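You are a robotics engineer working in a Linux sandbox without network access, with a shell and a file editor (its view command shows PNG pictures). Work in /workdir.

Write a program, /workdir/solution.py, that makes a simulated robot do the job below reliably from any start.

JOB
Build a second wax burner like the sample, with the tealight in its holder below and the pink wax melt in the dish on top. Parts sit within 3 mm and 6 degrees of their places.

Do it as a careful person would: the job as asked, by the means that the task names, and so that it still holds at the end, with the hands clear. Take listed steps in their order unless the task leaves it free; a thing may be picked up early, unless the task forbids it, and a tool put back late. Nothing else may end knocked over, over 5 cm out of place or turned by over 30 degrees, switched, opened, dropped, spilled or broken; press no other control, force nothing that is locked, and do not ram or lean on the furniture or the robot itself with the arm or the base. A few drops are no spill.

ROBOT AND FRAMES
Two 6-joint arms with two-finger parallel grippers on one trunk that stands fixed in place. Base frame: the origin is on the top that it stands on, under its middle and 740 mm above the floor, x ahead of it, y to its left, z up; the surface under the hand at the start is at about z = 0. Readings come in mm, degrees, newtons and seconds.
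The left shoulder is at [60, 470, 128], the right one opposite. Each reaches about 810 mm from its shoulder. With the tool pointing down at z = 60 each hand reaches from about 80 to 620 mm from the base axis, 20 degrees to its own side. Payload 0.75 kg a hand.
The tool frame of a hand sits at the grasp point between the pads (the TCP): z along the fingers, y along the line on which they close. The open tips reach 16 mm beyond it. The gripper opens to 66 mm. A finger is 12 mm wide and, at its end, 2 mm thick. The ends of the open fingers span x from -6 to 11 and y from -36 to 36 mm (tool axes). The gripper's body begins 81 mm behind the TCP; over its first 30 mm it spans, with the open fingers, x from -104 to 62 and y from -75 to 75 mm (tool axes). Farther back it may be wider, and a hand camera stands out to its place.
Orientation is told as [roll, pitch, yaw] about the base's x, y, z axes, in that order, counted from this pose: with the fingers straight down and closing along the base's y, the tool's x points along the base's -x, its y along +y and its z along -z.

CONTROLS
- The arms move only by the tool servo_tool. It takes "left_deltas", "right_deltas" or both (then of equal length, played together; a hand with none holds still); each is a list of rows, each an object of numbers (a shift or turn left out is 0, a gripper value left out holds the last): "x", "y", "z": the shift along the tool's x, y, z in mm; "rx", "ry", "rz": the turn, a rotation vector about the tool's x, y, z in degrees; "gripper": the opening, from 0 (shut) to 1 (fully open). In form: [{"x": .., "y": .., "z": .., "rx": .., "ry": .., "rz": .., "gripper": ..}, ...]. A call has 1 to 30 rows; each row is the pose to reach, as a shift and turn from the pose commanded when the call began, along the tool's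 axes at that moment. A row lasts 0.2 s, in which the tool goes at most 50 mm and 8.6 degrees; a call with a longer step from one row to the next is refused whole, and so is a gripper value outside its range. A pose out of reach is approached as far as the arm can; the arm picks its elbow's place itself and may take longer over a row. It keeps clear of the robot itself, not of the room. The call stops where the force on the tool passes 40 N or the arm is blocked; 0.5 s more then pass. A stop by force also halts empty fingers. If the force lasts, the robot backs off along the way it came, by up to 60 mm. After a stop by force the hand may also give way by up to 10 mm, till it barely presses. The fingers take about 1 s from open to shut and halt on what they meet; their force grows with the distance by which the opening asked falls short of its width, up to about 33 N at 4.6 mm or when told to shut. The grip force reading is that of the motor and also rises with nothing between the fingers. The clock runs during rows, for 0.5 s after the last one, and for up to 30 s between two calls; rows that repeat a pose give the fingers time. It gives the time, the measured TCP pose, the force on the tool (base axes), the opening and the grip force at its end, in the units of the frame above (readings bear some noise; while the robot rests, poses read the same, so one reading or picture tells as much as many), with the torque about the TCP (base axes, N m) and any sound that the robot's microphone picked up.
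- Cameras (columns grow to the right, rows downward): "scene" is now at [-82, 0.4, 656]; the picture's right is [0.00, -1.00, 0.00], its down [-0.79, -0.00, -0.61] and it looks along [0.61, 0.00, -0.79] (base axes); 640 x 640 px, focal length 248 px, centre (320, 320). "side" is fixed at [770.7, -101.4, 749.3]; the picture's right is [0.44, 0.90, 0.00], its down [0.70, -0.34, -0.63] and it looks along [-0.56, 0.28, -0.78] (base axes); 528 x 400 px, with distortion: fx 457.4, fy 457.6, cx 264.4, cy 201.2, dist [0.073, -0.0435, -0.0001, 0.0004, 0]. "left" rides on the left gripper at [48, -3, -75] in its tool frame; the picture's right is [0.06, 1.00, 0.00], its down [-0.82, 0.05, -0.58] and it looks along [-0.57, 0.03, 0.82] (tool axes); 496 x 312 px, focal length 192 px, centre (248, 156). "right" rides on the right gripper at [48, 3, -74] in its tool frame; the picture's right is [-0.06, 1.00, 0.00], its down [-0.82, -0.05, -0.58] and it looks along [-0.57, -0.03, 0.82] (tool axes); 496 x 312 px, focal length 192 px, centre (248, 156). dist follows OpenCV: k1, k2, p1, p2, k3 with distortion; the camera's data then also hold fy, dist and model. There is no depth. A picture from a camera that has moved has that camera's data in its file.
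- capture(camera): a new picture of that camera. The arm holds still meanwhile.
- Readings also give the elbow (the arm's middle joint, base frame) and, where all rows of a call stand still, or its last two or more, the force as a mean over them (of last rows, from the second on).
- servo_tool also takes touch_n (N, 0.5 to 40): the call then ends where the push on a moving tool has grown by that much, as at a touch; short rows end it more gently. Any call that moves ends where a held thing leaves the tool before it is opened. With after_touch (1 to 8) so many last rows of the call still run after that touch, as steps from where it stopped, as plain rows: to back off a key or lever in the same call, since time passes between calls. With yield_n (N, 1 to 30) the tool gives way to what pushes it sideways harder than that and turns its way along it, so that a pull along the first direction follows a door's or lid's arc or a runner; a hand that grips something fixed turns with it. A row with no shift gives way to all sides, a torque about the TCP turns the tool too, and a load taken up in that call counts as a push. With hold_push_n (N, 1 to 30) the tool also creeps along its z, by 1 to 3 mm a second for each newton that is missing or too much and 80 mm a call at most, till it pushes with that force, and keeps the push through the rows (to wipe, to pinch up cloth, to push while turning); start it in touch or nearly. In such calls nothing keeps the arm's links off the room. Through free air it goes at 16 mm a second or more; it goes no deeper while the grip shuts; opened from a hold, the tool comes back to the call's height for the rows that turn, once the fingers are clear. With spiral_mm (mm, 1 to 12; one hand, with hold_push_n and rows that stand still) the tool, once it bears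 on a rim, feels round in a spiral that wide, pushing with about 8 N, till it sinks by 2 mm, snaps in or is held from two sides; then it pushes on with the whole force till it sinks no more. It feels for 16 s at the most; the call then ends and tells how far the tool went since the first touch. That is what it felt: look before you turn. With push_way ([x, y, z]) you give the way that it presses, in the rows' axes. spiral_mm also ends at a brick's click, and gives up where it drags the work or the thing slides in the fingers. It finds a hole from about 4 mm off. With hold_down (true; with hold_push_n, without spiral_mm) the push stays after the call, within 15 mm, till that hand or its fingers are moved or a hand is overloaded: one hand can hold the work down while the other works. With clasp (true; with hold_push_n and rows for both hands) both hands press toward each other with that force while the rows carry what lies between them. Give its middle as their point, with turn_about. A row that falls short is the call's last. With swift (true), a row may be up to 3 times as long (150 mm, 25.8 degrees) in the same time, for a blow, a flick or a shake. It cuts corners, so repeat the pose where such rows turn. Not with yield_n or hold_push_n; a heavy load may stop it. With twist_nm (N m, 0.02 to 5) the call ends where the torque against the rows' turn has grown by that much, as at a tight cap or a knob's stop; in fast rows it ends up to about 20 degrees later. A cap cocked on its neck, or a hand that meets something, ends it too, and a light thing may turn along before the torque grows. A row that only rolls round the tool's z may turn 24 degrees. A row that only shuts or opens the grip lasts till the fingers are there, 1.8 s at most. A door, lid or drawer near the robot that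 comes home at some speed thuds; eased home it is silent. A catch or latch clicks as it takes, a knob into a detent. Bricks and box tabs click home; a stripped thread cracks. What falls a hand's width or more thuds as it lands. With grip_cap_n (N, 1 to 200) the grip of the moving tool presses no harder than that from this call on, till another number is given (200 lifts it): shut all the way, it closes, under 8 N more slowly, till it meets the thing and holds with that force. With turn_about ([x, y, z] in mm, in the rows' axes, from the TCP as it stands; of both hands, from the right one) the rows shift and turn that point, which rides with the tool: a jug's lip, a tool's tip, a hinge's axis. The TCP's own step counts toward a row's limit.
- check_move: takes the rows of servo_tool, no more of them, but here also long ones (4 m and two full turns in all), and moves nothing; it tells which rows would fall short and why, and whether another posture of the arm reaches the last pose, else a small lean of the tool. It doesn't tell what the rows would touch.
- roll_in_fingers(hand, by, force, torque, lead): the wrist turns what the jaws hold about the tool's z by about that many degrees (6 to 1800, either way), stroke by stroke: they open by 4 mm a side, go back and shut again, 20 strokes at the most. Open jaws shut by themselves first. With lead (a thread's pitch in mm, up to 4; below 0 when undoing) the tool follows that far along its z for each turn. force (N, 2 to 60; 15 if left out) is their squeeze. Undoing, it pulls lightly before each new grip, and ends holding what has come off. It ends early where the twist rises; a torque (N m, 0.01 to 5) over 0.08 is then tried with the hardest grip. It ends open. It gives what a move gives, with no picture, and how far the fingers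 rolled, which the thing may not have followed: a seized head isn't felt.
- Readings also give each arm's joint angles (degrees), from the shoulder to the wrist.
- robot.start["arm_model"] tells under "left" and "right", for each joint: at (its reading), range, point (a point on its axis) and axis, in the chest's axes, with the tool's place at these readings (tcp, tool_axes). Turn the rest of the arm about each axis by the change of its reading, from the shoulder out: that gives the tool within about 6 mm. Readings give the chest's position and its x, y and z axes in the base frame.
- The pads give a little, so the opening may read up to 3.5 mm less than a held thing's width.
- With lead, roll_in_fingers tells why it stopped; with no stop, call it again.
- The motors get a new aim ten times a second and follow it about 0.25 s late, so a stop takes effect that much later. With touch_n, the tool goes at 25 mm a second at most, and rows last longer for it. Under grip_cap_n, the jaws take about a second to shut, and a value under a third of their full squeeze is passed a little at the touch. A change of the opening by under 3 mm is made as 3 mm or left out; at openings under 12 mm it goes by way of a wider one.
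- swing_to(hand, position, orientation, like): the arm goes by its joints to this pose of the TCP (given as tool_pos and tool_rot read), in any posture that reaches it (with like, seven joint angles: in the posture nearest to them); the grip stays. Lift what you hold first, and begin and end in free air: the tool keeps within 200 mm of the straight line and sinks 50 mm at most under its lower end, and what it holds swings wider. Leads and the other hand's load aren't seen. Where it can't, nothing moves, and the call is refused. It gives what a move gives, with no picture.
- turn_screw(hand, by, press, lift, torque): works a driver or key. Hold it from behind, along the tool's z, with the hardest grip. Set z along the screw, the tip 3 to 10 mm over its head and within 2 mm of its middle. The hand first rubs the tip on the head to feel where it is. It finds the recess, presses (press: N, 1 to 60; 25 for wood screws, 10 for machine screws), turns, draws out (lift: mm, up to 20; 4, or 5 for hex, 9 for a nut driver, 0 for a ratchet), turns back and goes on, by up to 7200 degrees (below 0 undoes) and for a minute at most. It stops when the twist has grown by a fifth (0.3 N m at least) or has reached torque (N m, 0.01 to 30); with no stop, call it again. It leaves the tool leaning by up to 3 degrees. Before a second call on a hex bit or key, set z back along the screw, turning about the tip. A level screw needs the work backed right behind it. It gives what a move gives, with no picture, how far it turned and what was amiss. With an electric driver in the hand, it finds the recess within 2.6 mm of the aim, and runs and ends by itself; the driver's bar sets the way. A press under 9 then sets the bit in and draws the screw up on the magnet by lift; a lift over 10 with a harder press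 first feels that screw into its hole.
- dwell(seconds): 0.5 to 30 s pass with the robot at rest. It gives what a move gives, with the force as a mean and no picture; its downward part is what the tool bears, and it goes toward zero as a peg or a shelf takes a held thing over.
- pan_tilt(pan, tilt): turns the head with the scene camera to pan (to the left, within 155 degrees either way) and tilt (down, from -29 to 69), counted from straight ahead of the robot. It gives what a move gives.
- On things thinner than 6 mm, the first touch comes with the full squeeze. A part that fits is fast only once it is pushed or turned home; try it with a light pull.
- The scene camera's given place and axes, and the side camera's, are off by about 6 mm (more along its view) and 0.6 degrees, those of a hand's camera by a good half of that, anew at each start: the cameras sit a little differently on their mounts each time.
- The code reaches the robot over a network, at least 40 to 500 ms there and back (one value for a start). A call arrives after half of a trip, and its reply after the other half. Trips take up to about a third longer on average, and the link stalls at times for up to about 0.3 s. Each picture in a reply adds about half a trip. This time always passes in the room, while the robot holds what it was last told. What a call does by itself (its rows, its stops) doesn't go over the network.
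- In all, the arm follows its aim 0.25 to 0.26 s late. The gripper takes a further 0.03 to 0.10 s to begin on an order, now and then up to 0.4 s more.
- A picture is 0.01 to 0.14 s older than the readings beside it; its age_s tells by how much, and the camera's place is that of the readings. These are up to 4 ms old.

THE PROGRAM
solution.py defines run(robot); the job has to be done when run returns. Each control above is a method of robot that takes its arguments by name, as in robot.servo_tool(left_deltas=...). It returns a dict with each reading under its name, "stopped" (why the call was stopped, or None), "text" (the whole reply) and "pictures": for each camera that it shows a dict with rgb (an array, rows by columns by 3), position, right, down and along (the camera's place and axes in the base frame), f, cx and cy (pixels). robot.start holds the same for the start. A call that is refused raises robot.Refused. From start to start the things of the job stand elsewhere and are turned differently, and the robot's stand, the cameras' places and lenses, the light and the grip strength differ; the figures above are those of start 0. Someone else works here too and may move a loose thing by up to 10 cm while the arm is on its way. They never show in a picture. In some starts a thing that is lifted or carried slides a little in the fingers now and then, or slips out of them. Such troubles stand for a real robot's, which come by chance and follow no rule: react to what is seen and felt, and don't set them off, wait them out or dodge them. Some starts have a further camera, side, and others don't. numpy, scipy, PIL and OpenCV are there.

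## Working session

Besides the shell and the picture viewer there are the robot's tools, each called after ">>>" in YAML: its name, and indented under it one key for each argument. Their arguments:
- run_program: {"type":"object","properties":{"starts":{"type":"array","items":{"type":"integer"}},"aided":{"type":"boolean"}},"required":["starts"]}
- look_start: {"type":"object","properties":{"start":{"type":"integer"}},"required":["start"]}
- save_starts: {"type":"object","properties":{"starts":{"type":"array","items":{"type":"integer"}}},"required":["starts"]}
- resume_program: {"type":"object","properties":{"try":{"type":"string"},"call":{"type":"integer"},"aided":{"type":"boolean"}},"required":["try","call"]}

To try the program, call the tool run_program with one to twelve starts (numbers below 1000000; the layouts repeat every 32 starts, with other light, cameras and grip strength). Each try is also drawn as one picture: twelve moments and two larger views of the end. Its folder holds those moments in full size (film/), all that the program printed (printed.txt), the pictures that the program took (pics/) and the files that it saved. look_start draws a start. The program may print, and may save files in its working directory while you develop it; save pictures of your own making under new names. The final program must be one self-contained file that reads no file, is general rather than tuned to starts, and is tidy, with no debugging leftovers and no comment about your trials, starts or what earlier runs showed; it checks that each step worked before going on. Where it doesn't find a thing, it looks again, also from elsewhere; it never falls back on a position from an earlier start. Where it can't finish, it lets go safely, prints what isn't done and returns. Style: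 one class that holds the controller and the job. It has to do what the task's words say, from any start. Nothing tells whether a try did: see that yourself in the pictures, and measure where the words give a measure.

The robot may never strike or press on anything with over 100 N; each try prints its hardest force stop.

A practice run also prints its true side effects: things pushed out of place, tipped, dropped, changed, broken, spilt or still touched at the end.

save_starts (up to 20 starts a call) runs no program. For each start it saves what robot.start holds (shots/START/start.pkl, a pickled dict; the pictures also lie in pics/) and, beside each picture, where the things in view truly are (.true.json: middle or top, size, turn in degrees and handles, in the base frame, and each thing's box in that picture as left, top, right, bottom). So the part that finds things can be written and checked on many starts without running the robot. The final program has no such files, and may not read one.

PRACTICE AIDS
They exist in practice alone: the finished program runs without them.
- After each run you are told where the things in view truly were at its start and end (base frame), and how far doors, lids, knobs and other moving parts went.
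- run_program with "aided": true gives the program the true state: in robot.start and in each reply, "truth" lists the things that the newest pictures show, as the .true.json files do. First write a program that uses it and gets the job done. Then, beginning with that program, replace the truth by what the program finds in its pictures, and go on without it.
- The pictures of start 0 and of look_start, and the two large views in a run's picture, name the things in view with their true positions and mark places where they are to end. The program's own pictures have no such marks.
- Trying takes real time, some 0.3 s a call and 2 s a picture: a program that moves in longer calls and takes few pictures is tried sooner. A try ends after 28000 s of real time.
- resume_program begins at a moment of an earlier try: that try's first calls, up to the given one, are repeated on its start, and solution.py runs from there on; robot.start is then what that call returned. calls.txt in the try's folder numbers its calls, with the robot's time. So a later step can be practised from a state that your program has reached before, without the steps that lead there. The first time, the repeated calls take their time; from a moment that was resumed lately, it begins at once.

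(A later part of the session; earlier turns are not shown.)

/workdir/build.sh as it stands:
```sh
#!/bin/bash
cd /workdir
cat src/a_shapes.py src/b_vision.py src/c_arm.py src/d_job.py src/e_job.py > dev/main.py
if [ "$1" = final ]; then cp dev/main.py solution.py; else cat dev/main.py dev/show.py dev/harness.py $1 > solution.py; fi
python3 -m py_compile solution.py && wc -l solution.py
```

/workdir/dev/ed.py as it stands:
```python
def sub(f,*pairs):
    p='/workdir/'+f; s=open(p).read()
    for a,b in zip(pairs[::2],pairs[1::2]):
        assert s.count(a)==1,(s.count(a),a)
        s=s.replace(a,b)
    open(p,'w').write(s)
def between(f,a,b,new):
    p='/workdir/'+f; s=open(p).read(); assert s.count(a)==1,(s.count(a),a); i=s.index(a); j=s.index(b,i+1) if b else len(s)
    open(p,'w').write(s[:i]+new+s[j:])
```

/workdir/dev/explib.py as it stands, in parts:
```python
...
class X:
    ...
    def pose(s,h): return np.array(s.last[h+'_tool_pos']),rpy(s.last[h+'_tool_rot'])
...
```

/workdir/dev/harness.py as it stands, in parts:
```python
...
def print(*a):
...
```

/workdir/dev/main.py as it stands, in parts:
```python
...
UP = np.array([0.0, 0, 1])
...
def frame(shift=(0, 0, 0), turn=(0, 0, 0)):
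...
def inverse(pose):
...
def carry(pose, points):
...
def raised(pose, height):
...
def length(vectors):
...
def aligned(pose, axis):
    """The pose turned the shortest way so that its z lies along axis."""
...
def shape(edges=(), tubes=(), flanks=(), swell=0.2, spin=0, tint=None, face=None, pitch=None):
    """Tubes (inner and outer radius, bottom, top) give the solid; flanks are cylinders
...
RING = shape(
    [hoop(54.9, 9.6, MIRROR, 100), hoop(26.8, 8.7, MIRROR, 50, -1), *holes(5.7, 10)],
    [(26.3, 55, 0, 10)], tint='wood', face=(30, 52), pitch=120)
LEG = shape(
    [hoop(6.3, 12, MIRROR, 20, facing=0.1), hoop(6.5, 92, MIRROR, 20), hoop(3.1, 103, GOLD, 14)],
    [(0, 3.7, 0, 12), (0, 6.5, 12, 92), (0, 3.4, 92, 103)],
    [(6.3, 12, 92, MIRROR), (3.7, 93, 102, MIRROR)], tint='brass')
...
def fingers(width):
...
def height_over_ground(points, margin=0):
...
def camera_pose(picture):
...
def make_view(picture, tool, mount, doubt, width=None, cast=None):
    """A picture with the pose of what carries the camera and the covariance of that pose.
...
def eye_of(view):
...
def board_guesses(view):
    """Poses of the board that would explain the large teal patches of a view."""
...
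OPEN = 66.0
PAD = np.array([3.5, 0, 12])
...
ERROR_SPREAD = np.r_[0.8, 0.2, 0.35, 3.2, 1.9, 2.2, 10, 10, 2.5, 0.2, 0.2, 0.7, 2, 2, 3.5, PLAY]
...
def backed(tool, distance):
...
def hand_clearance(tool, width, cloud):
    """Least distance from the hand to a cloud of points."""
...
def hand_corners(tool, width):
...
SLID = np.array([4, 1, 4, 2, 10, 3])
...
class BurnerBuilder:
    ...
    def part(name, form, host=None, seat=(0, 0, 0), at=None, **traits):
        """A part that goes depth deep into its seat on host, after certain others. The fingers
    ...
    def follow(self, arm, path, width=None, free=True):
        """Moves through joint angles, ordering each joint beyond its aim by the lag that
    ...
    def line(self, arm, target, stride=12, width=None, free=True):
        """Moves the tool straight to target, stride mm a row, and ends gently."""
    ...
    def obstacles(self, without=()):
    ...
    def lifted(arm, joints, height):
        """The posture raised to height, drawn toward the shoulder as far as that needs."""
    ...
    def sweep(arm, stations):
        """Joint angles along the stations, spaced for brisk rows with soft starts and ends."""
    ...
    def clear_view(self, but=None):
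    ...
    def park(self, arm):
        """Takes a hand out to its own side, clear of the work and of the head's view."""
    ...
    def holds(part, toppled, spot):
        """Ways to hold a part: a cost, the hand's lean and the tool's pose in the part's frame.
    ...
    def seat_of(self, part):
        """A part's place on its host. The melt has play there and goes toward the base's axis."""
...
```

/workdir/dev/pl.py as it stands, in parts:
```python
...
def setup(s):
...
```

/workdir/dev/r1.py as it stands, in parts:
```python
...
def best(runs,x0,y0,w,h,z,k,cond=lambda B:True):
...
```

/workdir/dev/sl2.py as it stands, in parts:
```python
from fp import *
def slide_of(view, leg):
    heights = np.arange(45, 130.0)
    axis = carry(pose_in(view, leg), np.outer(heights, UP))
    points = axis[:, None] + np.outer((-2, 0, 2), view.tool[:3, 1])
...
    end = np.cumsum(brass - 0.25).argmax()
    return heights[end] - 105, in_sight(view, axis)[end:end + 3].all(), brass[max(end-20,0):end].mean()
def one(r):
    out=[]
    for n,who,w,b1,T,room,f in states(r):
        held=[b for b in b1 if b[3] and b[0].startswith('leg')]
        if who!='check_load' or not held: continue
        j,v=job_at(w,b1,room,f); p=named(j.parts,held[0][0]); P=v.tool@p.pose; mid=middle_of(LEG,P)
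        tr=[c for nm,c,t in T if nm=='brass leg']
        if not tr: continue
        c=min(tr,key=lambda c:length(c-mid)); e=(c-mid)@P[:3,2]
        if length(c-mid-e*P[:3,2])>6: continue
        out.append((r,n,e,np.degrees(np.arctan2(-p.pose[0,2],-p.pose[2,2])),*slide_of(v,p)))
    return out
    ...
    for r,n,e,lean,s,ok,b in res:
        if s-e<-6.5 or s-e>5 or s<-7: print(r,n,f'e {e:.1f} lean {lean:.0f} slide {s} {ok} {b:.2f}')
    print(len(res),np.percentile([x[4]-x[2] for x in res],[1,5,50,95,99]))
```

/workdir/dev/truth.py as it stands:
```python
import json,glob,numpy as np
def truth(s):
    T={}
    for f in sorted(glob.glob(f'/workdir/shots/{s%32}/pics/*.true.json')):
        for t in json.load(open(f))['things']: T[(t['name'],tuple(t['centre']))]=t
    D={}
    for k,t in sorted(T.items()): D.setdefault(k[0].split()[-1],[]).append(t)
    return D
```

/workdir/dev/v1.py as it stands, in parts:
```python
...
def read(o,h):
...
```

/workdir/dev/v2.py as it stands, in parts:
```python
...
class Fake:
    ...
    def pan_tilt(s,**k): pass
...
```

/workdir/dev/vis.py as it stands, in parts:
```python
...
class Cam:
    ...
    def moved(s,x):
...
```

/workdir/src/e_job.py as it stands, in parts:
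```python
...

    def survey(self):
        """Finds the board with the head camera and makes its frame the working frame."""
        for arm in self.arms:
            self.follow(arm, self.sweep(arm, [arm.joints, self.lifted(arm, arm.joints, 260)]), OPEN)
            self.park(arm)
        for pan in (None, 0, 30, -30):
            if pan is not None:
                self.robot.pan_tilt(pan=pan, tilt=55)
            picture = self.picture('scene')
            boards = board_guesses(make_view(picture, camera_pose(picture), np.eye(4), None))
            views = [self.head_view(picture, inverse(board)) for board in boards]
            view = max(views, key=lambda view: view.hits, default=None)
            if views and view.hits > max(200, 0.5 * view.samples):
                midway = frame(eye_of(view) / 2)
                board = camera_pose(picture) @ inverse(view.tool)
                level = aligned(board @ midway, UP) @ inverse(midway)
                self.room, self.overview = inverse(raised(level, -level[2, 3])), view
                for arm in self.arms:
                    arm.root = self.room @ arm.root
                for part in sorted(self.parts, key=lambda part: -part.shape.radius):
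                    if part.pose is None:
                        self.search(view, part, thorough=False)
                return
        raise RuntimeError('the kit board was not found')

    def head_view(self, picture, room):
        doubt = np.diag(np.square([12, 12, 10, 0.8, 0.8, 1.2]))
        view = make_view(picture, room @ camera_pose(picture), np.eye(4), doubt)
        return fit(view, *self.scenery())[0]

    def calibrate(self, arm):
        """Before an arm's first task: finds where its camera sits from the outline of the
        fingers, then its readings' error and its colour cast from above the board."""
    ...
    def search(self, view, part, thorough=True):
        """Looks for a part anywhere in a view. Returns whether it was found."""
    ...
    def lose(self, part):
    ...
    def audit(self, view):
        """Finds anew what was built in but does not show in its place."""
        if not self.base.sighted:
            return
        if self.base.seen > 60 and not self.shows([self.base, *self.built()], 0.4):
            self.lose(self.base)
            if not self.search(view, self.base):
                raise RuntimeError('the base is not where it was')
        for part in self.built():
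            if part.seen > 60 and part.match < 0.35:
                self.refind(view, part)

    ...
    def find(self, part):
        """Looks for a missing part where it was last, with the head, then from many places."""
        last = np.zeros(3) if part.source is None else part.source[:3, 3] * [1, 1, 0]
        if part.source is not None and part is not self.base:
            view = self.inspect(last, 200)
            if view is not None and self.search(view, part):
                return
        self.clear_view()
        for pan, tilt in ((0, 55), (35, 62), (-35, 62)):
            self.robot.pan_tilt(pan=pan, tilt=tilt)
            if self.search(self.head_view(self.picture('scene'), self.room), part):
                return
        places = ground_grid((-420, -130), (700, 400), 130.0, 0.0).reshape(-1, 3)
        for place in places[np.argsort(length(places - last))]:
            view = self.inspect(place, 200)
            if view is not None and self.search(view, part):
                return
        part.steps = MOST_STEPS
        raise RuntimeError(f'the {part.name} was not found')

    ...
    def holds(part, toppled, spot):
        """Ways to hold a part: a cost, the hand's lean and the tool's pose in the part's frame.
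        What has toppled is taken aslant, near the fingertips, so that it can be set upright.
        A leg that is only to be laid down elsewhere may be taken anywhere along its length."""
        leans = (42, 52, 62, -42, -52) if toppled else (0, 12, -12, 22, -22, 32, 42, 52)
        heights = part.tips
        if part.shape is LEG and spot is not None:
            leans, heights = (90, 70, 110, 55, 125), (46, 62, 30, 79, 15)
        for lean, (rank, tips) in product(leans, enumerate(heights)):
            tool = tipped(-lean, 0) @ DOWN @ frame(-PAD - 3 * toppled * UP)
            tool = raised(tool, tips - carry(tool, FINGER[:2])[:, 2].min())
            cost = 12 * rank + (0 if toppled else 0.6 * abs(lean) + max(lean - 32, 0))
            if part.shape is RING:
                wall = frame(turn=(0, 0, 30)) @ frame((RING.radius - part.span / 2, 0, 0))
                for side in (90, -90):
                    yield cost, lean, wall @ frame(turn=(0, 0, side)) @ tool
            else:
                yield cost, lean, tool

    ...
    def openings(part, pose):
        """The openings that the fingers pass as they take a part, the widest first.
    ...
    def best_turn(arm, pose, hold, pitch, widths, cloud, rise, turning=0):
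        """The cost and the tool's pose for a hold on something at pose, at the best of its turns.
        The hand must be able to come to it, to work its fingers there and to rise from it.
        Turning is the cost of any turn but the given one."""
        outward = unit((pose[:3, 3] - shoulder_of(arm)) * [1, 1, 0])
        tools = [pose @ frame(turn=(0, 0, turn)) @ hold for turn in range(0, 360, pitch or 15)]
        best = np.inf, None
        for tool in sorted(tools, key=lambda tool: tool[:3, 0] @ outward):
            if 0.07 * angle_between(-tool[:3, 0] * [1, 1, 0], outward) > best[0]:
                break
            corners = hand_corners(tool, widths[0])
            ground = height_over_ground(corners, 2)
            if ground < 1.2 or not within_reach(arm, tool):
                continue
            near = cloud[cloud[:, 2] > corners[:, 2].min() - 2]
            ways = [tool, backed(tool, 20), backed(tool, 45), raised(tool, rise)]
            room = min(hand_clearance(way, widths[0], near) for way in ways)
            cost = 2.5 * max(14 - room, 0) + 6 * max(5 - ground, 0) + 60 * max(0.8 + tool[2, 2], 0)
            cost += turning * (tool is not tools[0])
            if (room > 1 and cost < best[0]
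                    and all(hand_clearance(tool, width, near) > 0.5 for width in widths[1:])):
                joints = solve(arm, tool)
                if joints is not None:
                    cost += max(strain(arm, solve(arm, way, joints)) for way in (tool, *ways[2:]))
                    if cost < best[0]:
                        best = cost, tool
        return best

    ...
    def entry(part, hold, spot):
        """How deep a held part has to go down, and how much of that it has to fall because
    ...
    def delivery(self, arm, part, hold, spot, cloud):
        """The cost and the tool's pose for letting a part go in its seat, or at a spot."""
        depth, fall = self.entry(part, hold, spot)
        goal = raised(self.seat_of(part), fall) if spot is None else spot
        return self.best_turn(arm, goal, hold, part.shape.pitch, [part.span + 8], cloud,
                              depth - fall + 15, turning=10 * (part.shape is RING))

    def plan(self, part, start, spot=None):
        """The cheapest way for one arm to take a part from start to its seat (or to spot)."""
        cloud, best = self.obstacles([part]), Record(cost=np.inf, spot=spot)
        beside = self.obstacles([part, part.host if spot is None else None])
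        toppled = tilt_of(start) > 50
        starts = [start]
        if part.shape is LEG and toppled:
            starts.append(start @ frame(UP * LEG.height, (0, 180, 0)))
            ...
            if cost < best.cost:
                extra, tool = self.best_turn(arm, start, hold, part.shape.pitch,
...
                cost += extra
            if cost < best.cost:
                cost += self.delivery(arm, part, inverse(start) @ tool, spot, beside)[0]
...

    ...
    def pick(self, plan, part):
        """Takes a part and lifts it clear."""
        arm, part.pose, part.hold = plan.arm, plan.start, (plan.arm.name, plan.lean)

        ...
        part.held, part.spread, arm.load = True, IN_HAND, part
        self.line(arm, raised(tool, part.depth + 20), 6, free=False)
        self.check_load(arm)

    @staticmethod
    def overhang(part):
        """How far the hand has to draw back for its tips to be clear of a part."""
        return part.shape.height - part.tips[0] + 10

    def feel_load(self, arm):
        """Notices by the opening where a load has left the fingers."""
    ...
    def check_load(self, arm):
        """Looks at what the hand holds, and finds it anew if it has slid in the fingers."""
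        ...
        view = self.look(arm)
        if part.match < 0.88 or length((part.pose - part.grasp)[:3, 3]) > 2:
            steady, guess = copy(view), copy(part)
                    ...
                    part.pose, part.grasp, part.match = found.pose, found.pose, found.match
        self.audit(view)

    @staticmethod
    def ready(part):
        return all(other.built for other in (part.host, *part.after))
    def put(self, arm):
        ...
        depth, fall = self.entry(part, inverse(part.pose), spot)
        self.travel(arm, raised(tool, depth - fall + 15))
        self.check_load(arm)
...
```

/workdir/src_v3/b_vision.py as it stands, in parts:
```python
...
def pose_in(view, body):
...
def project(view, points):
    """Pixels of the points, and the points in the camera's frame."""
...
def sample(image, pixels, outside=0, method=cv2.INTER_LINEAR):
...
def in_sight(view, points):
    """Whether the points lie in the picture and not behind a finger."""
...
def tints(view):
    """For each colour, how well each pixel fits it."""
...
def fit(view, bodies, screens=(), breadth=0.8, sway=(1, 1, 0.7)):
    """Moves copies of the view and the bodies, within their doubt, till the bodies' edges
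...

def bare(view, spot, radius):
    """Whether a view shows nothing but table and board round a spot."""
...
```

```bash
cd /workdir/dev && python3 - <<'EOF'
from ed import *
sub('src/b_vision.py','''def bare(view, spot, radius):''','''def slide_of(view, leg):
    """How far a held leg has slid toward its foot, judged by where its brass ends."""
    slides = np.arange(60.0, -1, -1)
    axis = carry(pose_in(view, leg), np.outer(LEG.height + 2 - slides, UP))
    points = axis[:, None] + np.outer((-2, 0, 2), view.tool[:3, 1])
    brass = sample(tints(view)['brass'], project(view, points)[0]).mean(1)
    return slides[np.cumsum(np.where(in_sight(view, axis), brass, 1) - 0.3).argmax()]


def bare(view, spot, radius):''')
between('src/e_job.py','''        if part.match < 0.88 or length((part.pose - part.grasp)''','''        self.audit(view)

    @staticmethod
    def ready''','''        guesses = []
        if part.shape is LEG and slide_of(view, part) > 7:
            guesses.append((part.pose @ frame(-UP * slide_of(view, part)), 0))
        if part.match < 0.88 or length((part.pose - part.grasp)[:3, 3]) > 2:
            guesses += [(frame(PAD, (0, turn, 0)) @ frame(-PAD) @ part.pose, lead)
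                        for turn, lead in ((0, 0.04), (18, 0.12), (-18, 0.12))]
        steady, guess = copy(view), copy(part)
        steady.doubt, guess.spread = np.zeros((6, 6)), SLID
        for guess.pose, lead in guesses:
            found = fit(steady, [guess])[1][0]
            if found.seen >= 20 and found.match > max(part.match + lead, 0.7):
                part.pose, part.grasp, part.match = found.pose, found.pose, found.match
''')
sub('src/e_job.py','''        self.line(arm, raised(tool, part.depth + 20), 6, free=False)
        self.check_load(arm)

    @staticmethod
    def overhang(part):
        """How far the hand has to draw back for its tips to be clear of a part."""
        return part.shape.height - part.tips[0] + 10
''','''        self.line(arm, raised(tool, above + part.depth), 6, free=False)
        self.check_load(arm)

    @staticmethod
    def overhang(part):
        """How far the hand has to draw back for its tips to be clear of a part."""
        return part.shape.height - part.tips[0] + 10
''','''        """Takes a part and lifts it clear."""''','''        """Takes a part and lifts it so far that it is clear even if it slides in the fingers."""''',
'''                extra, tool = self.best_turn(arm, start, hold, part.shape.pitch,
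                                             self.openings(part, start), cloud, part.depth + 20)
''','''                extra, tool = self.best_turn(arm, start, hold, part.shape.pitch,
                                             self.openings(part, start), cloud,
                                             self.overhang(part) + part.depth)
''')
EOF
cd .. && ./build.sh && cd dev && python3 - <<'EOF'
s=open('sl2.py').read()
i=s.index('def slide_of'); j=s.index('def one')
s=s[:i]+s[j:]
s=s.replace('*slide_of(v,p)','-slide_of(v,p),0,0').replace('if s-e<-6.5 or s-e>5 or s<-7','if e<-5 or s<-6')
open('sl2.py','w').write(s)
EOF
python3 sl2.py; cd ..;  W=200 dev/l.sh 020_start88 94 112 | cut -c1-220
```

```text
1836 solution.py
017_start12 112 e -16.6 lean 2 slide -16.0 0 0.00
017_start12 114 e -17.0 lean 1 slide -15.0 0 0.00
017_start12 118 e -5.3 lean 2 slide -4.0 0 0.00
019_start44 147 e -1.2 lean -0 slide -7.0 0 0.00
019_start44 151 e -0.8 lean -0 slide -7.0 0 0.00
019_start44 153 e -1.0 lean -0 slide -7.0 0 0.00
020_start52 147 e -1.5 lean -1 slide -7.0 0 0.00
020_start59 153 e -30.0 lean 1 slide -28.0 0 0.00
799 [-6.23 -4.49  0.54  1.74  2.5 ]
 [94] follow<pass_over n=2 miss [0.9 2. -1.9 0.3 -0.1 0.1] F [-1.8 0.9 -0.8] w 11.9
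Trouble: INJECT leg 2 at [113. 20. 60.]
 [95] grip 20 -> 19.9 force 0.0
 [97] follow<line n=4 miss [-0.8 -0.4 1. 0 0.1 0.] F [-0.2 0.1 -0.5] w 19.9
 [98] grip 66 -> 66.0 force 0.1
Trouble: the leg 2 slipped out of the fingers
== leg 2 find 98 147.9
 [99] follow<pass_over n=2 miss [-1.7 0 0.4 0 0.1 0.1] F [-0.7 -0.2 -1.8] w 66.0
 [100] look left inspect tool [111.9 19.4 200.7] w 66.0 corr [0.2 0.1 0.3 0 0 -0.] hits 902/931 base:0.99/114 holder:0.91/110 tealight:0.94/65 leg 1:0.97/98 leg 3:0.99/97 ring:0.94/84
 search leg 2 False 0.88/85 TRUE [111.3 -35.1 65.] tilt 0
 [101] follow<pass_over n=11 miss [-2. 2.1 1.3 -0.7 0.7 -0.2] F [0.5 -0.4 0.8] w 66.0
 search leg 2 False 0.88/85 TRUE [111.3 -35.1 65.] tilt 0
 search leg 2 False 0.88/85 TRUE [111.3 -35.1 65.] tilt 0
 search leg 2 True [19.9 36.1 81.2] ax(-12.6,42.9) 0.72/83 TRUE [0.2 80.1 67.] tilt 0
== leg 2 sight 107 159.2
 [108] follow<pass_over n=15 miss [-0.5 -2.4 -4.7 -0.4 -1.1 0.] F [1.5 -0.8 0.] w 66.0
 [109] look left inspect tool [9.3 68.8 224.5] w 66.0 corr [1.1 0 0. 0 0.2 -0.] hits 841/881 base:0.98/132 holder:0.79/78 tealight:0.95/40 leg 1:1.00/29 leg 3:0.93/98 ring:0.97/107
 leg 2 at [19.9 36.1 81.2] ax(-12.6,42.9) TRUE-est [-8.5 8.9 -50.2] tilt 0 base [-0.2 0.2 -0.]
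 search leg 2 False 0.72/83 TRUE [111.3 -35.1 65.] tilt 0
Trouble: the leg 2 is not where it was
== leg 2 find 109 164.3
 [110] follow<pass_over n=3 miss [2.1 -0.6 -0.2 0.4 -0.1 0.] F [-1.1 0.7 -1.1] w 66.0
 [111] look left inspect tool [22.3 35.7 199.8] w 66.0 corr [0.3 0.2 0 0.1 0 0.] hits 868/904 base:1.00/140 holder:0.93/110 tealight:0.96/67 leg 1:0.89/97 leg 3:0.96/97 ring:0.98/86
 search leg 2 True [42.3 -69.2 15.5] ax(14.5,75.5) 0.64/98 TRUE [52.1 -29.2 16.] tilt 90
 plan leg 2 left cost 84 q [30.2 51. 52.2 7.9 103. 14.] lean 62 spot None 0.5s
== leg 2 pick 111 166.9
Trouble: the left arm does not reach
 plan leg 2 left cost 84 q [30.2 51. 52.2 7.9 103. 14.] lean 62 spot None 0.4s
== leg 2 pick 111 166.9
Trouble: the left arm does not reach
 plan leg 2 left cost 84 q [30.2 51. 52.2 7.9 103. 14.] lean 62 spot None 0.2s
== leg 2 pick 111 166.9
Trouble: the left arm does not reach
 plan leg 2 left cost 84 q [30.2 51. 52.2 7.9 103. 14.] lean 62 spot None 0.2s
== leg 2 pick 111 166.9
Trouble: the left arm does not reach
 plan leg 2 left cost 84 q [30.2 51. 52.2 7.9 103. 14.] lean 62 spot None 0.2s
== leg 2 pick 111 166.9
Trouble: the left arm does not reach
 plan leg 2 left cost 84 q [30.2 51. 52.2 7.9 103. 14.] lean 62 spot None 0.2s
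== leg 2 pick 111 166.9
Trouble: the left arm does not reach
 plan leg 2 left cost 84 q [30.2 51. 52.2 7.9 103. 14.] lean 62 spot None 0.2s
== leg 2 pick 111 166.9
Trouble: the left arm does not reach
 plan leg 2 left cost 84 q [30.2 51. 52.2 7.9 103. 14.] lean 62 spot None 0.2s
== leg 2 pick 111 166.9
Trouble: the left arm does not reach
 plan leg 2 left cost 84 q [30.2 51. 52.2 7.9 103. 14.] lean 62 spot None 0.2s
== leg 2 pick 111 166.9
Trouble: the left arm does not reach
 plan leg 2 left cost 84 q [30.2 51. 52.2 7.9 103. 14.] lean 62 spot None 0.2s
== leg 2 pick 111 166.9
Trouble: the left arm does not reach
 plan leg 2 left cost 84 q [30.2 51. 52.2 7.9 103. 14.] lean 62 spot None 0.2s
== leg 2 pick 111 166.9
Trouble: the left arm does not reach
 plan leg 3 left cost 2 q [26.8 19.6 90.5 0.5 68.1 -4.7] lean 0 spot None 0.0s
== leg 3 pick 111 166.9
 [112] follow<pass_over n=7 miss [-1.1 0.9 0.7 0.4 0.1 -0.1] F [-0.8 0.9 -1.] w 33.0
```

```bash
cd /workdir/dev && python3 - <<'EOF'
from ed import *
sub('src/e_job.py','''            ways = [tool, backed(tool, 20), backed(tool, 45), raised(tool, rise)]
''','''            ways = [backed(tool, way) for way in (0, 20, 45, rise + 10)] + [raised(tool, rise)]
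''')
EOF
cd .. && ./build.sh && for s in 38 39 48 51; do echo == $s; grep -nE "Trouble|plan leg|search leg . T|Not done" runs/020_start$s/log.txt | cut -c1-190 | head -24; done
```

```text
1836 solution.py
== 38
112:  plan leg 1 left cost 13 q [ 37.3  -0.1 113.7  -1.6  64.6   6.7] lean 0 spot None 0.2s
131:Trouble: INJECT leg 1 at [115.  71.  50.]
135:Trouble: the leg 1 slipped out of the fingers
139:  search leg 1 True [ 41.7 -26.2  15.5] ax(21.6,68.4) yaw 158.4 0.90/94 TRUE [61.6 24.1 16. ] tilt 90
140:  plan leg 1 False spot None 2.5s
141:  plan leg 2 left cost 13 q [ 32.6   7.  104.4  -1.3  66.8   1.8] lean 0 spot None 0.2s
180:  search leg 2 True [-36.5  18.1  15. ] ax(-0.0,0.0) yaw -0.8 1.00/96 TRUE [-36.3  17.4  67. ] tilt 0
182:  plan leg 1 False spot None 2.6s
183:  plan leg 3 left cost 2 q [29.1 16.2 95.8 -1.4 66.3 -1.6] lean 0 spot None 0.0s
225:  search leg 3 True [35.9 17.2 15. ] ax(-0.0,-0.0) yaw -0.4 1.00/95 TRUE [61.6 24.1 16. ] tilt 90
227:  plan leg 1 False spot None 4.4s
229:Not done: leg 1, ring, dish, melt
== 39
72:Trouble: the tealight is not where it was
95:Trouble: INJECT tealight at [-66. -51.  64.]
99:Trouble: the tealight slipped out of the fingers
144:  plan leg 1 left cost 18 q [ 67.6  39.   59.2  10.8  75.8 110.3] lean -12 spot None 1.7s
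149:  search leg 1 True [112.   65.5  14. ] ax(-0.0,0.1) yaw 0.0 0.95/40 TRUE [112.  65.  65.] tilt 0
163:Trouble: INJECT leg 1 at [92. 70. 59.]
167:Trouble: the leg 1 slipped out of the fingers
171:  search leg 1 True [ 91.2 -39.1  28.2] ax(0.0,90.0) yaw 92.4 0.81/89 TRUE [112. -35.  65.] tilt 0
172:  plan leg 1 left cost 69 q [  61.3   44.3   66.8   39.2   80.3 -134.8] lean -52 spot None 0.9s
180:  search leg 1 True [ 92.7 -42.1  15.5] ax(-0.2,89.8) yaw 0.2 0.82/96 TRUE [112. -35.  65.] tilt 0
182:Trouble: the leg 1 lies otherwise than was thought
183:  plan leg 1 False spot None 1.1s
184:  plan leg 2 left cost 21 q [ 76.   32.1  66.6   2.5  69.7 -14.8] lean 12 spot None 2.2s
216:  search leg 2 True [-34.6  17.7  15. ] ax(-0.0,-0.0) yaw -0.1 0.96/96 TRUE [-37.  18.  67.] tilt 0
218:  plan leg 1 False spot None 0.6s
219:  plan leg 3 right cost 0 q [78.3 16.8 94.8  0.5 69.1  3.3] lean 0 spot None 0.1s
228:  plan leg 1 False spot None 1.6s
229:  plan leg 3 right cost 1 q [79.5 15.6 96.4  1.7 67.6  3.7] lean 0 spot None 0.3s
267:  search leg 3 True [35.8 17.7 15. ] ax(0.0,0.0) yaw -0.2 0.98/95 TRUE [35. 18. 67.] tilt 0
269:  plan leg 1 False spot None 0.6s
271:Not done: leg 1, ring, dish, melt
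== 48
88:Trouble: INJECT tealight at [-344.   -3.   28.]
92:Trouble: the tealight slipped out of the fingers
154:  plan leg 1 left cost 14 q [ 25.8  -7.5 121.8   2.3  65.6   7.6] lean 0 spot None 0.4s
186:  search leg 1 True [-0.6 79.9 15. ] ax(0.0,-0.0) yaw -0.2 1.00/96 TRUE [-1.1 79.4 67. ] tilt 0
188:  plan leg 2 left cost 13 q [ 20.8   0.4 113.    2.2  66.7   2.7] lean 0 spot None 0.2s
220:  search leg 2 True [-36.5  16.9  15. ] ax(-0.0,0.0) yaw -0.8 1.00/96 TRUE [-36.7  16.3  67. ] tilt 0
222:  plan leg 3 left cost 2 q [ 17.2   9.8 105.    2.6  65.2  -1. ] lean 0 spot None 0.1s
240:Trouble: INJECT leg 3 at [ 87. -19.  65.]
245:Trouble: the leg 3 slipped out of the fingers
253:  search leg 3 True [119.8  75.3  26.1] ax(-31.8,30.7) yaw 133.4 0.84/95 TRUE [-1.1 79.4 67. ] tilt 0
259:Trouble: the leg 3 is not where it was
337:  search leg 3 True [111.7  64.2  14. ] ax(-0.1,-0.1) yaw -0.0 0.85/82 TRUE [-1.1 79.4 67. ] tilt 0
344:Trouble: the leg 3 is not where it was
425:  search leg 3 True [111.5  64.6  13.9] ax(-0.1,0.0) yaw -0.0 0.78/91 TRUE [-1.1 79.4 67. ] tilt 0
432:Trouble: the leg 3 is not where it was
513:  search leg 3 True [112.1  64.1  14.1] ax(-0.0,-0.0) yaw 0.0 0.89/82 TRUE [-1.1 79.4 67. ] tilt 0
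520:Trouble: the leg 3 is not where it was
601:  search leg 3 True [111.8  64.3  14. ] ax(-0.0,-0.0) yaw -0.0 0.85/82 TRUE [-1.1 79.4 67. ] tilt 0
608:Trouble: the leg 3 is not where it was
689:  search leg 3 True [111.5  64.9  13.9] ax(-0.0,0.0) yaw -0.0 0.80/80 TRUE [-1.1 79.4 67. ] tilt 0
696:Trouble: the leg 3 is not where it was
703:  search leg 3 True [ 415.8 -231.8    4.1] ax(-31.7,36.4) yaw 130.0 0.86/97 TRUE [-36.7  16.3  67. ] tilt 0
709:Trouble: the leg 3 is not where it was
711:Not done: leg 3, ring, dish, melt
== 51
121:  plan leg 1 left cost 14 q [69.  30.9 72.   1.7 75.1 98.8] lean 0 spot None 1.1s
155:  search leg 1 True [ 4.  76.9 15. ] ax(0.0,-0.0) yaw -0.1 0.85/94 TRUE [ 2.7 77.1 67. ] tilt 0
157:  plan leg 2 left cost 11 q [74.5 29.  75.1  1.3 74.3 29.4] lean 0 spot None 0.4s
205:  search leg 2 True [-32.3  13.9  15. ] ax(0.0,0.0) yaw 0.4 0.98/95 TRUE [-33.2  13.4  67. ] tilt 0
207:  plan leg 3 left cost 2 q [80.4 27.  78.6  1.3 73.   5.3] lean 0 spot None 0.5s
225:Trouble: INJECT leg 3 at [107. -36.  45.]
231:Trouble: the leg 3 slipped out of the fingers
316:Trouble: the leg 3 was not found
318:Not done: leg 3, ring, dish, melt
```

```bash
cd /workdir && for f in runs/0{10,11,12,13,14,15,16,17,18,19,20}_start*/log.txt; do awk -v f=$f '/^== /{h=$2" "$3" "$4} /left the tool/{s=$0; sub(/\(.*/,"",s); getline n; print substr(f,6,11), h, s, prev} {prev=substr($0,1,50)}' $f; done 2>/dev/null | sed -E 's/ +/ /g' | cut -c1-150; grep -h "slipped out" runs/0{10,11,12,13,14,15,16,17,18}_start*/log.txt | sort | uniq -c
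```

```text
011_start1/ holder put 23 !! 24 stopped in row 10 == holder put 23 38.7
011_start2/ holder put 26 !! 27 stopped in row 10 == holder put 26 46.0
012_start12 dish put 203 !! 204 stopped in row 5 == dish put 203 383.9
012_start2/ dish pick 209 !! 219 stopped in row 7 [218] grip 0 -> 57.0 force 27.9
013_start5/ melt pick 222 !! 231 stopped in row 4 [230] grip 0 -> 37.4 force 4.1
016_start20 leg 3 put !! 140 stopped in row 6 == leg 3 put 139 224.3
016_start24 dish put 205 !! 206 stopped in row 8 == dish put 205 323.8
017_start2/ leg 1 pick !! 87 stopped in row 8 [86] grip 0 -> 11.9 force 28.1
017_start31 ring pick 167 !! 182 stopped in row 6 [181] grip 0 -> 28.0 force 29.9
018_start47 holder put 31 !! 32 stopped in row 8 == holder put 31 62.5
018_start54 ring put 162 !! 163 stopped in row 10 == ring put 162 272.6
018_start54 dish put 207 !! 208 stopped in row 6 == dish put 207 365.2
019_start59 melt put 229 !! 230 stopped in row 8 == melt put 229 380.8
019_start77 dish put 227 !! 228 stopped in row 8 == dish put 227 363.7
020_start59 leg 2 pick !! 102 stopped in row 9 [101] grip 0 -> 12.0 force 32.7
      4 Trouble: the dish slipped out of the fingers
      3 Trouble: the holder slipped out of the fingers
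      1 Trouble: the leg 1 slipped out of the fingers
      1 Trouble: the leg 3 slipped out of the fingers
      1 Trouble: the melt slipped out of the fingers
      2 Trouble: the ring slipped out of the fingersgrep: runs/010_start*/log.txt: No such file or directory
grep: runs/015_start*/log.txt: No such file or directory
```

```bash
cd /workdir/dev && cat > /tmp/t.py <<'EOF'
import sys; sys.path.insert(0,'/workdir/dev')
from pl import *
b=setup(6)
for p in b.parts[:2]+b.parts[3:4]: p.pose=b.seat_of(p); p.built=True
leg=b.parts[2]; leg.pose=aligned(frame((41.7,-26.2,15.5)),np.array([np.sin(np.radians(21.6)),np.cos(np.radians(21.6)),0]))
cloud=b.obstacles([leg]); res=[]
for fl,start in enumerate([leg.pose,leg.pose@frame(UP*103,(0,180,0))]):
  for cost,lean,hold in b.holds(leg,True,1):
    for turn in range(0,360,15):
        tool=start@frame(turn=(0,0,turn))@hold
        if tool[2,2]>-.6: continue
        g=height_over_ground(hand_corners(tool,21),2)
        near=cloud[cloud[:,2]>hand_corners(tool,21)[:,2].min()-2]
        rooms=[hand_clearance(w,21,near) for w in (tool,backed(tool,20),backed(tool,45),backed(tool,78),raised(tool,68))]
        res.append((min(rooms),fl,lean,cost,turn,g,np.round(rooms,1),carry(tool,PAD).round()))
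for r in sorted(res,key=lambda r:-r[0])[:8]: print(r)
EOF
python3 /tmp/t.py
```

```text
(np.float64(0.7521242280715794), 1, 110, 48, 105, np.float64(1.3277112776248394), array([ 0.8,  5.6, 11.8, 29.1, 27.7]), array([73., 53., 18.]))
(np.float64(0.6706356236022294), 1, 125, 48, 120, np.float64(-0.06759491110928195), array([ 0.7,  7.3, 18.8, 45.7, 36.3]), array([73., 54., 18.]))
(np.float64(0.5345220117565281), 0, 90, 36, 75, np.float64(3.07654008763836), array([ 0.5,  5.9, 26.9, 29.1, 36.9]), array([73., 52., 18.]))
(np.float64(-0.4016174140034788), 0, 70, 36, 60, np.float64(1.883419373642198), array([-0.4,  8.2, 27.2, 54.3, 44.4]), array([73., 54., 18.]))
(np.float64(-0.545499204905905), 1, 55, 36, 90, np.float64(-1.7963235762889767), array([-0.5,  7.8, 22. , 33.1,  2.7]), array([ 49., -11.,  18.]))
(np.float64(-0.9935917803447623), 0, 55, 36, 45, np.float64(-2.1113425627642677), array([-1. ,  5.7, 21.6, 45.4, 40.3]), array([72., 54., 18.]))
(np.float64(-1.5354375950388426), 0, 55, 36, 60, np.float64(0.7427695427958874), array([-1.5,  7.2, 20. , 45.4, 36.1]), array([73., 54., 18.]))
(np.float64(-1.6486651089306539), 1, 90, 48, 105, np.float64(3.0765400876383637), array([-1.6,  6.8, 25.2, 25.2, 25.2]), array([73., 51., 18.]))
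```

```bash
cd /workdir/dev && python3 - <<'EOF'
from ed import *
between('src/e_job.py','    def survey(self):','    def head_view(','''    def survey(self):
        """Takes the hands out of the way and finds the board and the loose parts."""
        for arm in self.arms:
            self.follow(arm, self.sweep(arm, [arm.joints, self.lifted(arm, arm.joints, 260)]), OPEN)
            self.park(arm)
        self.find_board()
        for part in sorted(self.parts, key=lambda part: -part.shape.radius):
            if part.pose is None:
                self.search(self.overview, part, thorough=False)

    def find_board(self):
        """Finds the board with the head camera and makes its frame the working frame."""
        for pan in (None, 0, 30, -30):
            if pan is not None:
                self.robot.pan_tilt(pan=pan, tilt=55)
            picture = self.picture('scene')
            boards = board_guesses(make_view(picture, camera_pose(picture), np.eye(4), None))
            views = [self.head_view(picture, inverse(board)) for board in boards]
            view = max(views, key=lambda view: view.hits, default=None)
            if views and view.hits > max(200, 0.5 * view.samples):
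                midway = frame(eye_of(view) / 2)
                board = camera_pose(picture) @ inverse(view.tool)
                level = aligned(board @ midway, UP) @ inverse(midway)
                room = inverse(raised(level, -level[2, 3]))
                for arm in self.arms:
                    arm.root = room @ inverse(self.room) @ arm.root
                    arm.error_doubt += arm.calibrated * np.diag(0.4 * ERROR_SPREAD) ** 2
                self.room, self.overview = room, view
                return
        raise RuntimeError('the kit board was not found')

''')
sub('src/e_job.py','''            self.lose(self.base)
            if not self.search(view, self.base):
                raise RuntimeError('the base is not where it was')
''','''            self.lose(self.base)
            raise RuntimeError('the base is not where it was')
''','''        self.clear_view()
        for pan, tilt in''','''        self.clear_view()
        if part is self.base:
            self.find_board()
        for pan, tilt in''',
'''        """Looks for a missing part where it was last, with the head, then from many places."""''',
'''        """Looks for a missing part where it was last, with the head, then from many places.
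        Where the base is missing, the whole board may have moved."""''',
'''            if (room > 1 and cost < best[0]
                    and all(hand_clearance(tool, width, near) > 0.5 for width in widths[1:])):
''','''            if (room > 0 and cost < best[0]
                    and all(hand_clearance(tool, width, near) > 0 for width in widths[1:])):
''','(46, 62, 30, 79, 15)','(46, 62, 30, 81, 13)')
EOF
cd .. && ./build.sh && grep -n "def likely_poses" -A22 src/e_job.py | head -30; cd dev; python3 lg.py | tail -12; python3 pl.py
```

```text
1844 solution.py
103:    def likely_poses(self, view, part):
104-        """Where it was, in its seat if it was near there, or, for a leg, in any empty hole."""
105-        last = part.source if part.pose is None else part.pose
106-        if view.width is None or last is None:
107-            return
108-        if part.host is not None and part.host.built:
109-            seat = self.seat_of(part)
110-            if length((last - seat)[:2, 3]) < 50:
111-                yield seat, IN_SEAT * (2 if part.shape is MELT else 1), 0.04
112-                yield seat, LET_GO, -0.02
113-        if part.pose is not None and part.sighted:
114-            yield part.pose, LET_GO, -0.03
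115-        if part.shape is LEG:
116-            legs = [leg for leg in self.parts if leg.shape is LEG]
117-            taken = [leg.pose for leg in legs if leg is not part and leg.pose is not None]
118-            for hole in (*map(frame, LEGS_AT), *map(self.seat_of, legs)):
119-                if all(length((hole - pose)[:3, 3]) > 10 for pose in taken):
120-                    yield hole, IN_SEAT, 0
121-
122-    def resting_poses(self, view, part):
123-        """Flat on the table or the board, or leaning over the board's edge."""
124-        eye, form = eye_of(view), part.shape
125-        foot = form.tubes[0][1]
0 k1 [76. 38.] 248: None None 4s
3 k1 [74. 42.] 295: None None 4s
7 k2 [87. 53.] 81: None 1s
7 k2 [ 83. -21.] 96: None 1s
17 k2 [59. 63.] 126: None 2s
27 k0 [79. -8.] 284: None None None 4s
27 k2 [74. -3.] 285: None 2s
27 k0 [ 47. -33.] 233: None None None 5s
30 k0 [52. -2.] 66: None None None 4s
87 96
0 hol l1/0 | tea l23/22 | leg l12/0 | leg l13/0 | leg l3/0 | rin l4/0 | dis l22/22 | mel r9/12>-180,260 l4/0 3s
1 hol l2/0 | tea r1/0>-180,240 l1/0 | leg l13/0 | leg l13/0 | leg l3/0 | rin l4/0 | dis l22/22 | mel r0/0>-180,240 l1/0 3s
2 hol l0/0 | tea^15 r51/42 | leg l13/0 | leg l12/0 | leg l2/0 | rin l9/0 | dis^18 r3/0>-140,240 l7/0 | mel^23 r5/0>-140,240 l2/0 3s
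3 hol l1/0 | tea l42/32 | leg l13/0 | leg l13/0 | leg l3/0 | rin l4/0 | dis l15/12 | mel^30 l57/42>-60,180 l1/0 3s
4 hol l1/0 | tea^19 l50/32 | leg l12/0 | leg l13/0 | leg l3/0 | rin l5/0 | dis^12 l46/32 | mel l3/0 2s
5 hol l0/0 | tea^17 r5/0>-240,240 l0/0 | leg l12/0 | leg l12/0 | leg l2/0 | rin l3/0 | dis^18 l10/0 | mel^22 l40/32>-60,180 l1/0 3s
6 hol l18/22 | tea l16/12 | leg l13/0 | leg l12/0 | leg l2/0 | rin l16/0 | dis l45/32 | mel r2/0>-140,260 l5/0 4s
7 hol l3/0 | tea l4/0 | leg r20/-12 | leg l21/12 | leg r2/0 | rin l5/0 | dis l9/0 | mel l8/0 5s
8 hol l2/0 | tea^16 l8/0 | leg l13/0 | leg l13/0 | leg l2/0 | rin l4/0 | dis^14 r28/32>-200,260 l8/0 | mel r0/0>-200,260 l1/0 2s
9 hol^15 l40/32 | tea l2/0 | leg l12/0 | leg l13/0 | leg l2/0 | rin l5/0 | dis l13/0 | mel^25 r9/0>-200,240 l2/0 2s
10 hol l4/0 | tea l30/32 | leg l13/0 | leg l13/0 | leg l3/0 | rin l6/0 | dis l34/32 | mel r17/22>-180,260 l2/0 3s
11 hol l8/-12 | tea r10/12>-220,260 l0/0 | leg l13/0 | leg l13/0 | leg l2/0 | rin l4/0 | dis l30/22 | mel l51/12 3s
12 hol l1/0 | tea^18 r7/0>-160,260 l1/0 | leg l12/0 | leg l13/0 | leg l3/0 | rin l7/0 | dis l32/32 | mel l1/0 3s
13 hol l6/0 | tea l17/22 | leg l13/0 | leg l12/0 | leg l2/0 | rin l16/0 | dis r3/0>-120,260 l7/0 | mel r20/22>-120,260 l2/0 3s
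14 hol^17 r17/22>-200,260 l0/0 | tea l4/0 | leg l13/0 | leg l13/0 | leg l2/0 | rin l4/0 | dis l31/32 | mel l12/0 3s
15 hol l31/32 | tea^27 r9/0>-180,260 l1/0 | leg l12/0 | leg l13/0 | leg l3/0 | rin l4/0 | dis l8/0 | mel r3/0>-180,260 l4/0 4s
16 hol l13/-12 | tea l47/32 | leg l12/0 | leg l12/0 | leg l2/0 | rin l5/0 | dis l22/22 | mel r22/22>-200,260 l2/0 3s
17 hol l8/12 | tea l16/22 | leg l12/0 | leg l12/0 | leg l2/0 | rin l17/0 | dis^23 r4/0>-140,260 l7/0 | mel r12/12>-140,260 l2/0 4s
18 hol l16/22 | tea l7/12 | leg l13/0 | leg l12/0 | leg l2/0 | rin l9/0 | dis^13 r1/0>-160,260 l7/0 | mel l2/0 3s
19 hol r37/22 | tea l1/0 | leg l15/0 | leg l10/0 | leg l1/0 | rin l4/0 | dis l9/0 | mel l1/0 3s
20 hol^16 l2/0 | tea^30 l58/42 | leg l12/0 | leg l13/0 | leg l2/0 | rin l5/0 | dis l14/12 | mel r5/0>-200,240 l5/0 8s
21 hol^16 l42/32 | tea^16 l5/0 | leg l12/0 | leg l12/0 | leg l2/0 | rin l5/0 | dis^18 r2/0>-160,240 l7/0 | mel r5/0>-160,240 l2/0 3s
22 hol^15 r42/32 | tea l8/12 | leg l13/0 | leg l12/0 | leg l2/0 | rin l16/0 | dis l28/22 | mel r1/0>-140,260 l2/0 3s
23 hol r3/0>-200,240 l1/0 | tea l1/0 | leg l13/0 | leg l13/0 | leg l3/0 | rin l4/0 | dis^16 l40/32 | mel r1/0>-200,240 l2/0 3s
24 hol l0/0 | tea l34/32 | leg l12/0 | leg l12/0 | leg l2/0 | rin l17/0 | dis^19 r3/0>-140,260 l7/0 | mel r1/0>-140,260 l2/0 3s
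25 hol l11/-12 | tea^23 l45/32 | leg l13/0 | leg l12/0 | leg l2/0 | rin l3/0 | dis l16/12 | mel r14/22>-220,240 l1/0 3s
26 hol l1/0 | tea l10/12 | leg l12/0 | leg l13/0 | leg l2/0 | rin l5/0 | dis l16/12 | mel r6/0>-180,220 l2/0 3s
27 hol l2/0 | tea r23/22 | leg r10/0 | leg r21/0 | leg r2/0 | rin l5/0 | dis l9/0 | mel l1/0 4s
28 hol^15 l50/32 | tea l9/12 | leg l13/0 | leg l13/0 | leg l2/0 | rin l4/0 | dis l19/12 | mel l54/12 3s
29 hol l49/32 | tea^16 r51/42 | leg l13/0 | leg l12/0 | leg l2/0 | rin l9/0 | dis l19/12 | mel^21 r8/0>-140,240 l2/0 4s
30 hol l3/0 | tea l7/0 | leg r15/0 | leg r22/12 | leg r2/0 | rin l5/0 | dis l10/0 | mel l2/0 4s
31 hol^18 r25/22>-200,260 l1/0 | tea l4/0 | leg l13/0 | leg l13/0 | leg l3/0 | rin l4/0 | dis^23 r3/0>-200,260 l8/0 | mel r23/22>-200,260 l2/0 4s
```

```bash
cd /workdir/dev && python3 - <<'EOF'
from ed import *
sub('src/e_job.py','''                extra, tool = self.best_turn(arm, start, hold, part.shape.pitch,
                                             self.openings(part, start), cloud,
                                             self.overhang(part) + part.depth)
''','''                extra, tool = self.best_turn(arm, start, hold, part.shape.pitch,
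                                             self.openings(part, start), cloud, part.lift)
''','''        self.line(arm, raised(tool, above + part.depth), 6, free=False)
''','''        self.line(arm, raised(tool, part.lift), 6, free=False)
''','''        """Takes a part and lifts it so far that it is clear even if it slides in the fingers."""''','''        """Takes a part and lifts it clear."""''',
'''        depth, fall = self.entry(part, hold, spot)
        goal = raised(self.seat_of(part), fall) if spot is None else spot
        return self.best_turn(arm, goal, hold, part.shape.pitch, [part.span + 8], cloud,
                              depth - fall + 15, turning=10 * (part.shape is RING))
''','''        depth, fall = self.entry(part, hold, spot)
        goal = raised(self.seat_of(part), fall) if spot is None else spot
        return self.best_turn(arm, goal, hold, part.shape.pitch, [part.span + 8], cloud,
                              depth - fall + self.leeway(part), turning=10 * (part.shape is RING))
''','raised(tool, depth - fall + 15))','raised(tool, depth - fall + self.leeway(part)))',
'cloud, part.lift)','cloud,\n                                             part.depth + self.leeway(part) + 5)',
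'raised(tool, part.lift), 6','raised(tool, part.depth + self.leeway(part) + 5), 6',
'(0, 20, 45, rise + 10)','(0, 20, 45, rise + 15)',
'''    def feel_load(self, arm):''','''    @staticmethod
    def leeway(part):
        """The room that is left under a held part: enough for it to slide to the fingertips."""
        return max(part.shape.height - part.tips[0], 15)

    def feel_load(self, arm):''')
EOF
cd .. && ./build.sh && awk 'length>100' src/*.py; cd dev; python3 pl.py > /tmp/pl_new.txt; cut -c1-150 /tmp/pl_new.txt
```

```text
1849 solution.py
0 hol l1/0 | tea l23/22 | leg l12/0 | leg l13/0 | leg l3/0 | rin l4/0 | dis l22/22 | mel r9/12>-180,260 l4/0 3s
1 hol l2/0 | tea r1/0>-180,240 l1/0 | leg l13/0 | leg l13/0 | leg l3/0 | rin l4/0 | dis l22/22 | mel r0/0>-180,240 l1/0 3s
2 hol l0/0 | tea^15 r51/42 | leg l13/0 | leg l12/0 | leg l2/0 | rin l9/0 | dis^18 r3/0>-140,240 l7/0 | mel^23 r5/0>-140,240 l2/0 3s
3 hol l1/0 | tea l42/32 | leg l13/0 | leg l13/0 | leg l3/0 | rin l4/0 | dis l15/12 | mel^30 l57/42>-60,180 l1/0 3s
4 hol l1/0 | tea^19 l50/32 | leg l12/0 | leg l13/0 | leg l3/0 | rin l5/0 | dis^12 l46/32 | mel l3/0 2s
5 hol l0/0 | tea^17 r5/0>-240,240 l0/0 | leg l12/0 | leg l12/0 | leg l2/0 | rin l3/0 | dis^18 l10/0 | mel^22 l41/32>-60,180 l1/0 3s
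6 hol l18/22 | tea l16/12 | leg l13/0 | leg l12/0 | leg l2/0 | rin l16/0 | dis l45/32 | mel r2/0>-140,260 l5/0 4s
7 hol l3/0 | tea l4/0 | leg r21/-12 | leg l21/12 | leg r2/0 | rin l5/0 | dis l9/0 | mel l8/0 4s
8 hol l2/0 | tea^16 l8/0 | leg l13/0 | leg l13/0 | leg l2/0 | rin l4/0 | dis^14 r28/32>-200,260 l8/0 | mel r0/0>-200,260 l1/0 2s
9 hol^15 l40/32 | tea l2/0 | leg l12/0 | leg l13/0 | leg l2/0 | rin l5/0 | dis l14/0 | mel^25 r9/0>-200,240 l2/0 2s
10 hol l4/0 | tea l31/32 | leg l13/0 | leg l13/0 | leg l3/0 | rin l6/0 | dis l33/32 | mel r17/22>-180,260 l2/0 3s
11 hol l8/-12 | tea r10/12>-220,260 l0/0 | leg l13/0 | leg l13/0 | leg l2/0 | rin l4/0 | dis l30/22 | mel l52/12 3s
12 hol l1/0 | tea^18 r7/0>-160,260 l1/0 | leg l12/0 | leg l13/0 | leg l3/0 | rin l7/0 | dis l32/32 | mel l1/0 3s
13 hol l6/0 | tea l17/22 | leg l13/0 | leg l12/0 | leg l2/0 | rin l16/0 | dis r3/0>-120,260 l7/0 | mel r20/22>-120,260 l2/0 3s
14 hol^17 r17/22>-200,260 l0/0 | tea l4/0 | leg l13/0 | leg l13/0 | leg l2/0 | rin l4/0 | dis l31/32 | mel l13/0 3s
15 hol l31/32 | tea^27 r9/0>-180,260 l1/0 | leg l12/0 | leg l13/0 | leg l3/0 | rin l4/0 | dis l8/0 | mel r3/0>-180,260 l4/0 4s
16 hol l13/-12 | tea l47/32 | leg l12/0 | leg l12/0 | leg l2/0 | rin l5/0 | dis l22/22 | mel r22/22>-200,260 l2/0 3s
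17 hol l8/12 | tea l16/22 | leg l12/0 | leg l12/0 | leg l2/0 | rin l17/0 | dis^23 r4/0>-140,260 l7/0 | mel r12/12>-140,260 l2/0 4s
18 hol l16/22 | tea l7/12 | leg l13/0 | leg l12/0 | leg l2/0 | rin l9/0 | dis^13 r1/0>-160,260 l7/0 | mel l2/0 3s
19 hol r37/22 | tea l1/0 | leg l15/0 | leg l10/0 | leg l1/0 | rin l4/0 | dis l9/0 | mel l1/0 3s
20 hol^16 l2/0 | tea^30 l58/42 | leg l12/0 | leg l13/0 | leg l2/0 | rin l5/0 | dis l14/12 | mel r6/0>-200,240 l5/0 8s
21 hol^16 l42/32 | tea^16 l5/0 | leg l12/0 | leg l12/0 | leg l2/0 | rin l5/0 | dis^18 r2/0>-160,240 l7/0 | mel r5/0>-160,240 l2/0 3s
22 hol^15 r42/32 | tea l8/12 | leg l13/0 | leg l12/0 | leg l2/0 | rin l16/0 | dis l28/22 | mel r1/0>-140,260 l2/0 3s
23 hol r3/0>-200,240 l1/0 | tea l1/0 | leg l13/0 | leg l13/0 | leg l3/0 | rin l4/0 | dis^16 l40/32 | mel r1/0>-200,240 l2/0 3s
24 hol l0/0 | tea l34/32 | leg l12/0 | leg l12/0 | leg l2/0 | rin l17/0 | dis^19 r3/0>-140,260 l7/0 | mel r1/0>-140,260 l2/0 3s
25 hol l11/-12 | tea^23 l45/32 | leg l13/0 | leg l12/0 | leg l2/0 | rin l3/0 | dis l16/12 | mel r14/22>-220,240 l1/0 3s
26 hol l1/0 | tea l10/12 | leg l12/0 | leg l13/0 | leg l2/0 | rin l5/0 | dis l16/12 | mel r7/0>-180,220 l2/0 3s
27 hol l2/0 | tea r23/22 | leg r12/0 | leg r22/12 | leg r2/0 | rin l5/0 | dis l9/0 | mel l1/0 4s
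28 hol^15 l50/32 | tea l9/12 | leg l13/0 | leg l13/0 | leg l2/0 | rin l4/0 | dis l19/12 | mel l54/12 3s
29 hol l49/32 | tea^16 r51/42 | leg l13/0 | leg l12/0 | leg l2/0 | rin l9/0 | dis l19/12 | mel^21 r8/0>-140,240 l2/0 4s
30 hol l3/0 | tea l7/0 | leg r19/-12 | leg r22/12 | leg r2/0 | rin l5/0 | dis l10/0 | mel l2/0 4s
31 hol^18 r24/22>-200,260 l1/0 | tea l4/0 | leg l13/0 | leg l13/0 | leg l3/0 | rin l4/0 | dis^23 r3/0>-200,260 l8/0 | mel r23/22>-200,260 l2/0 4s
```

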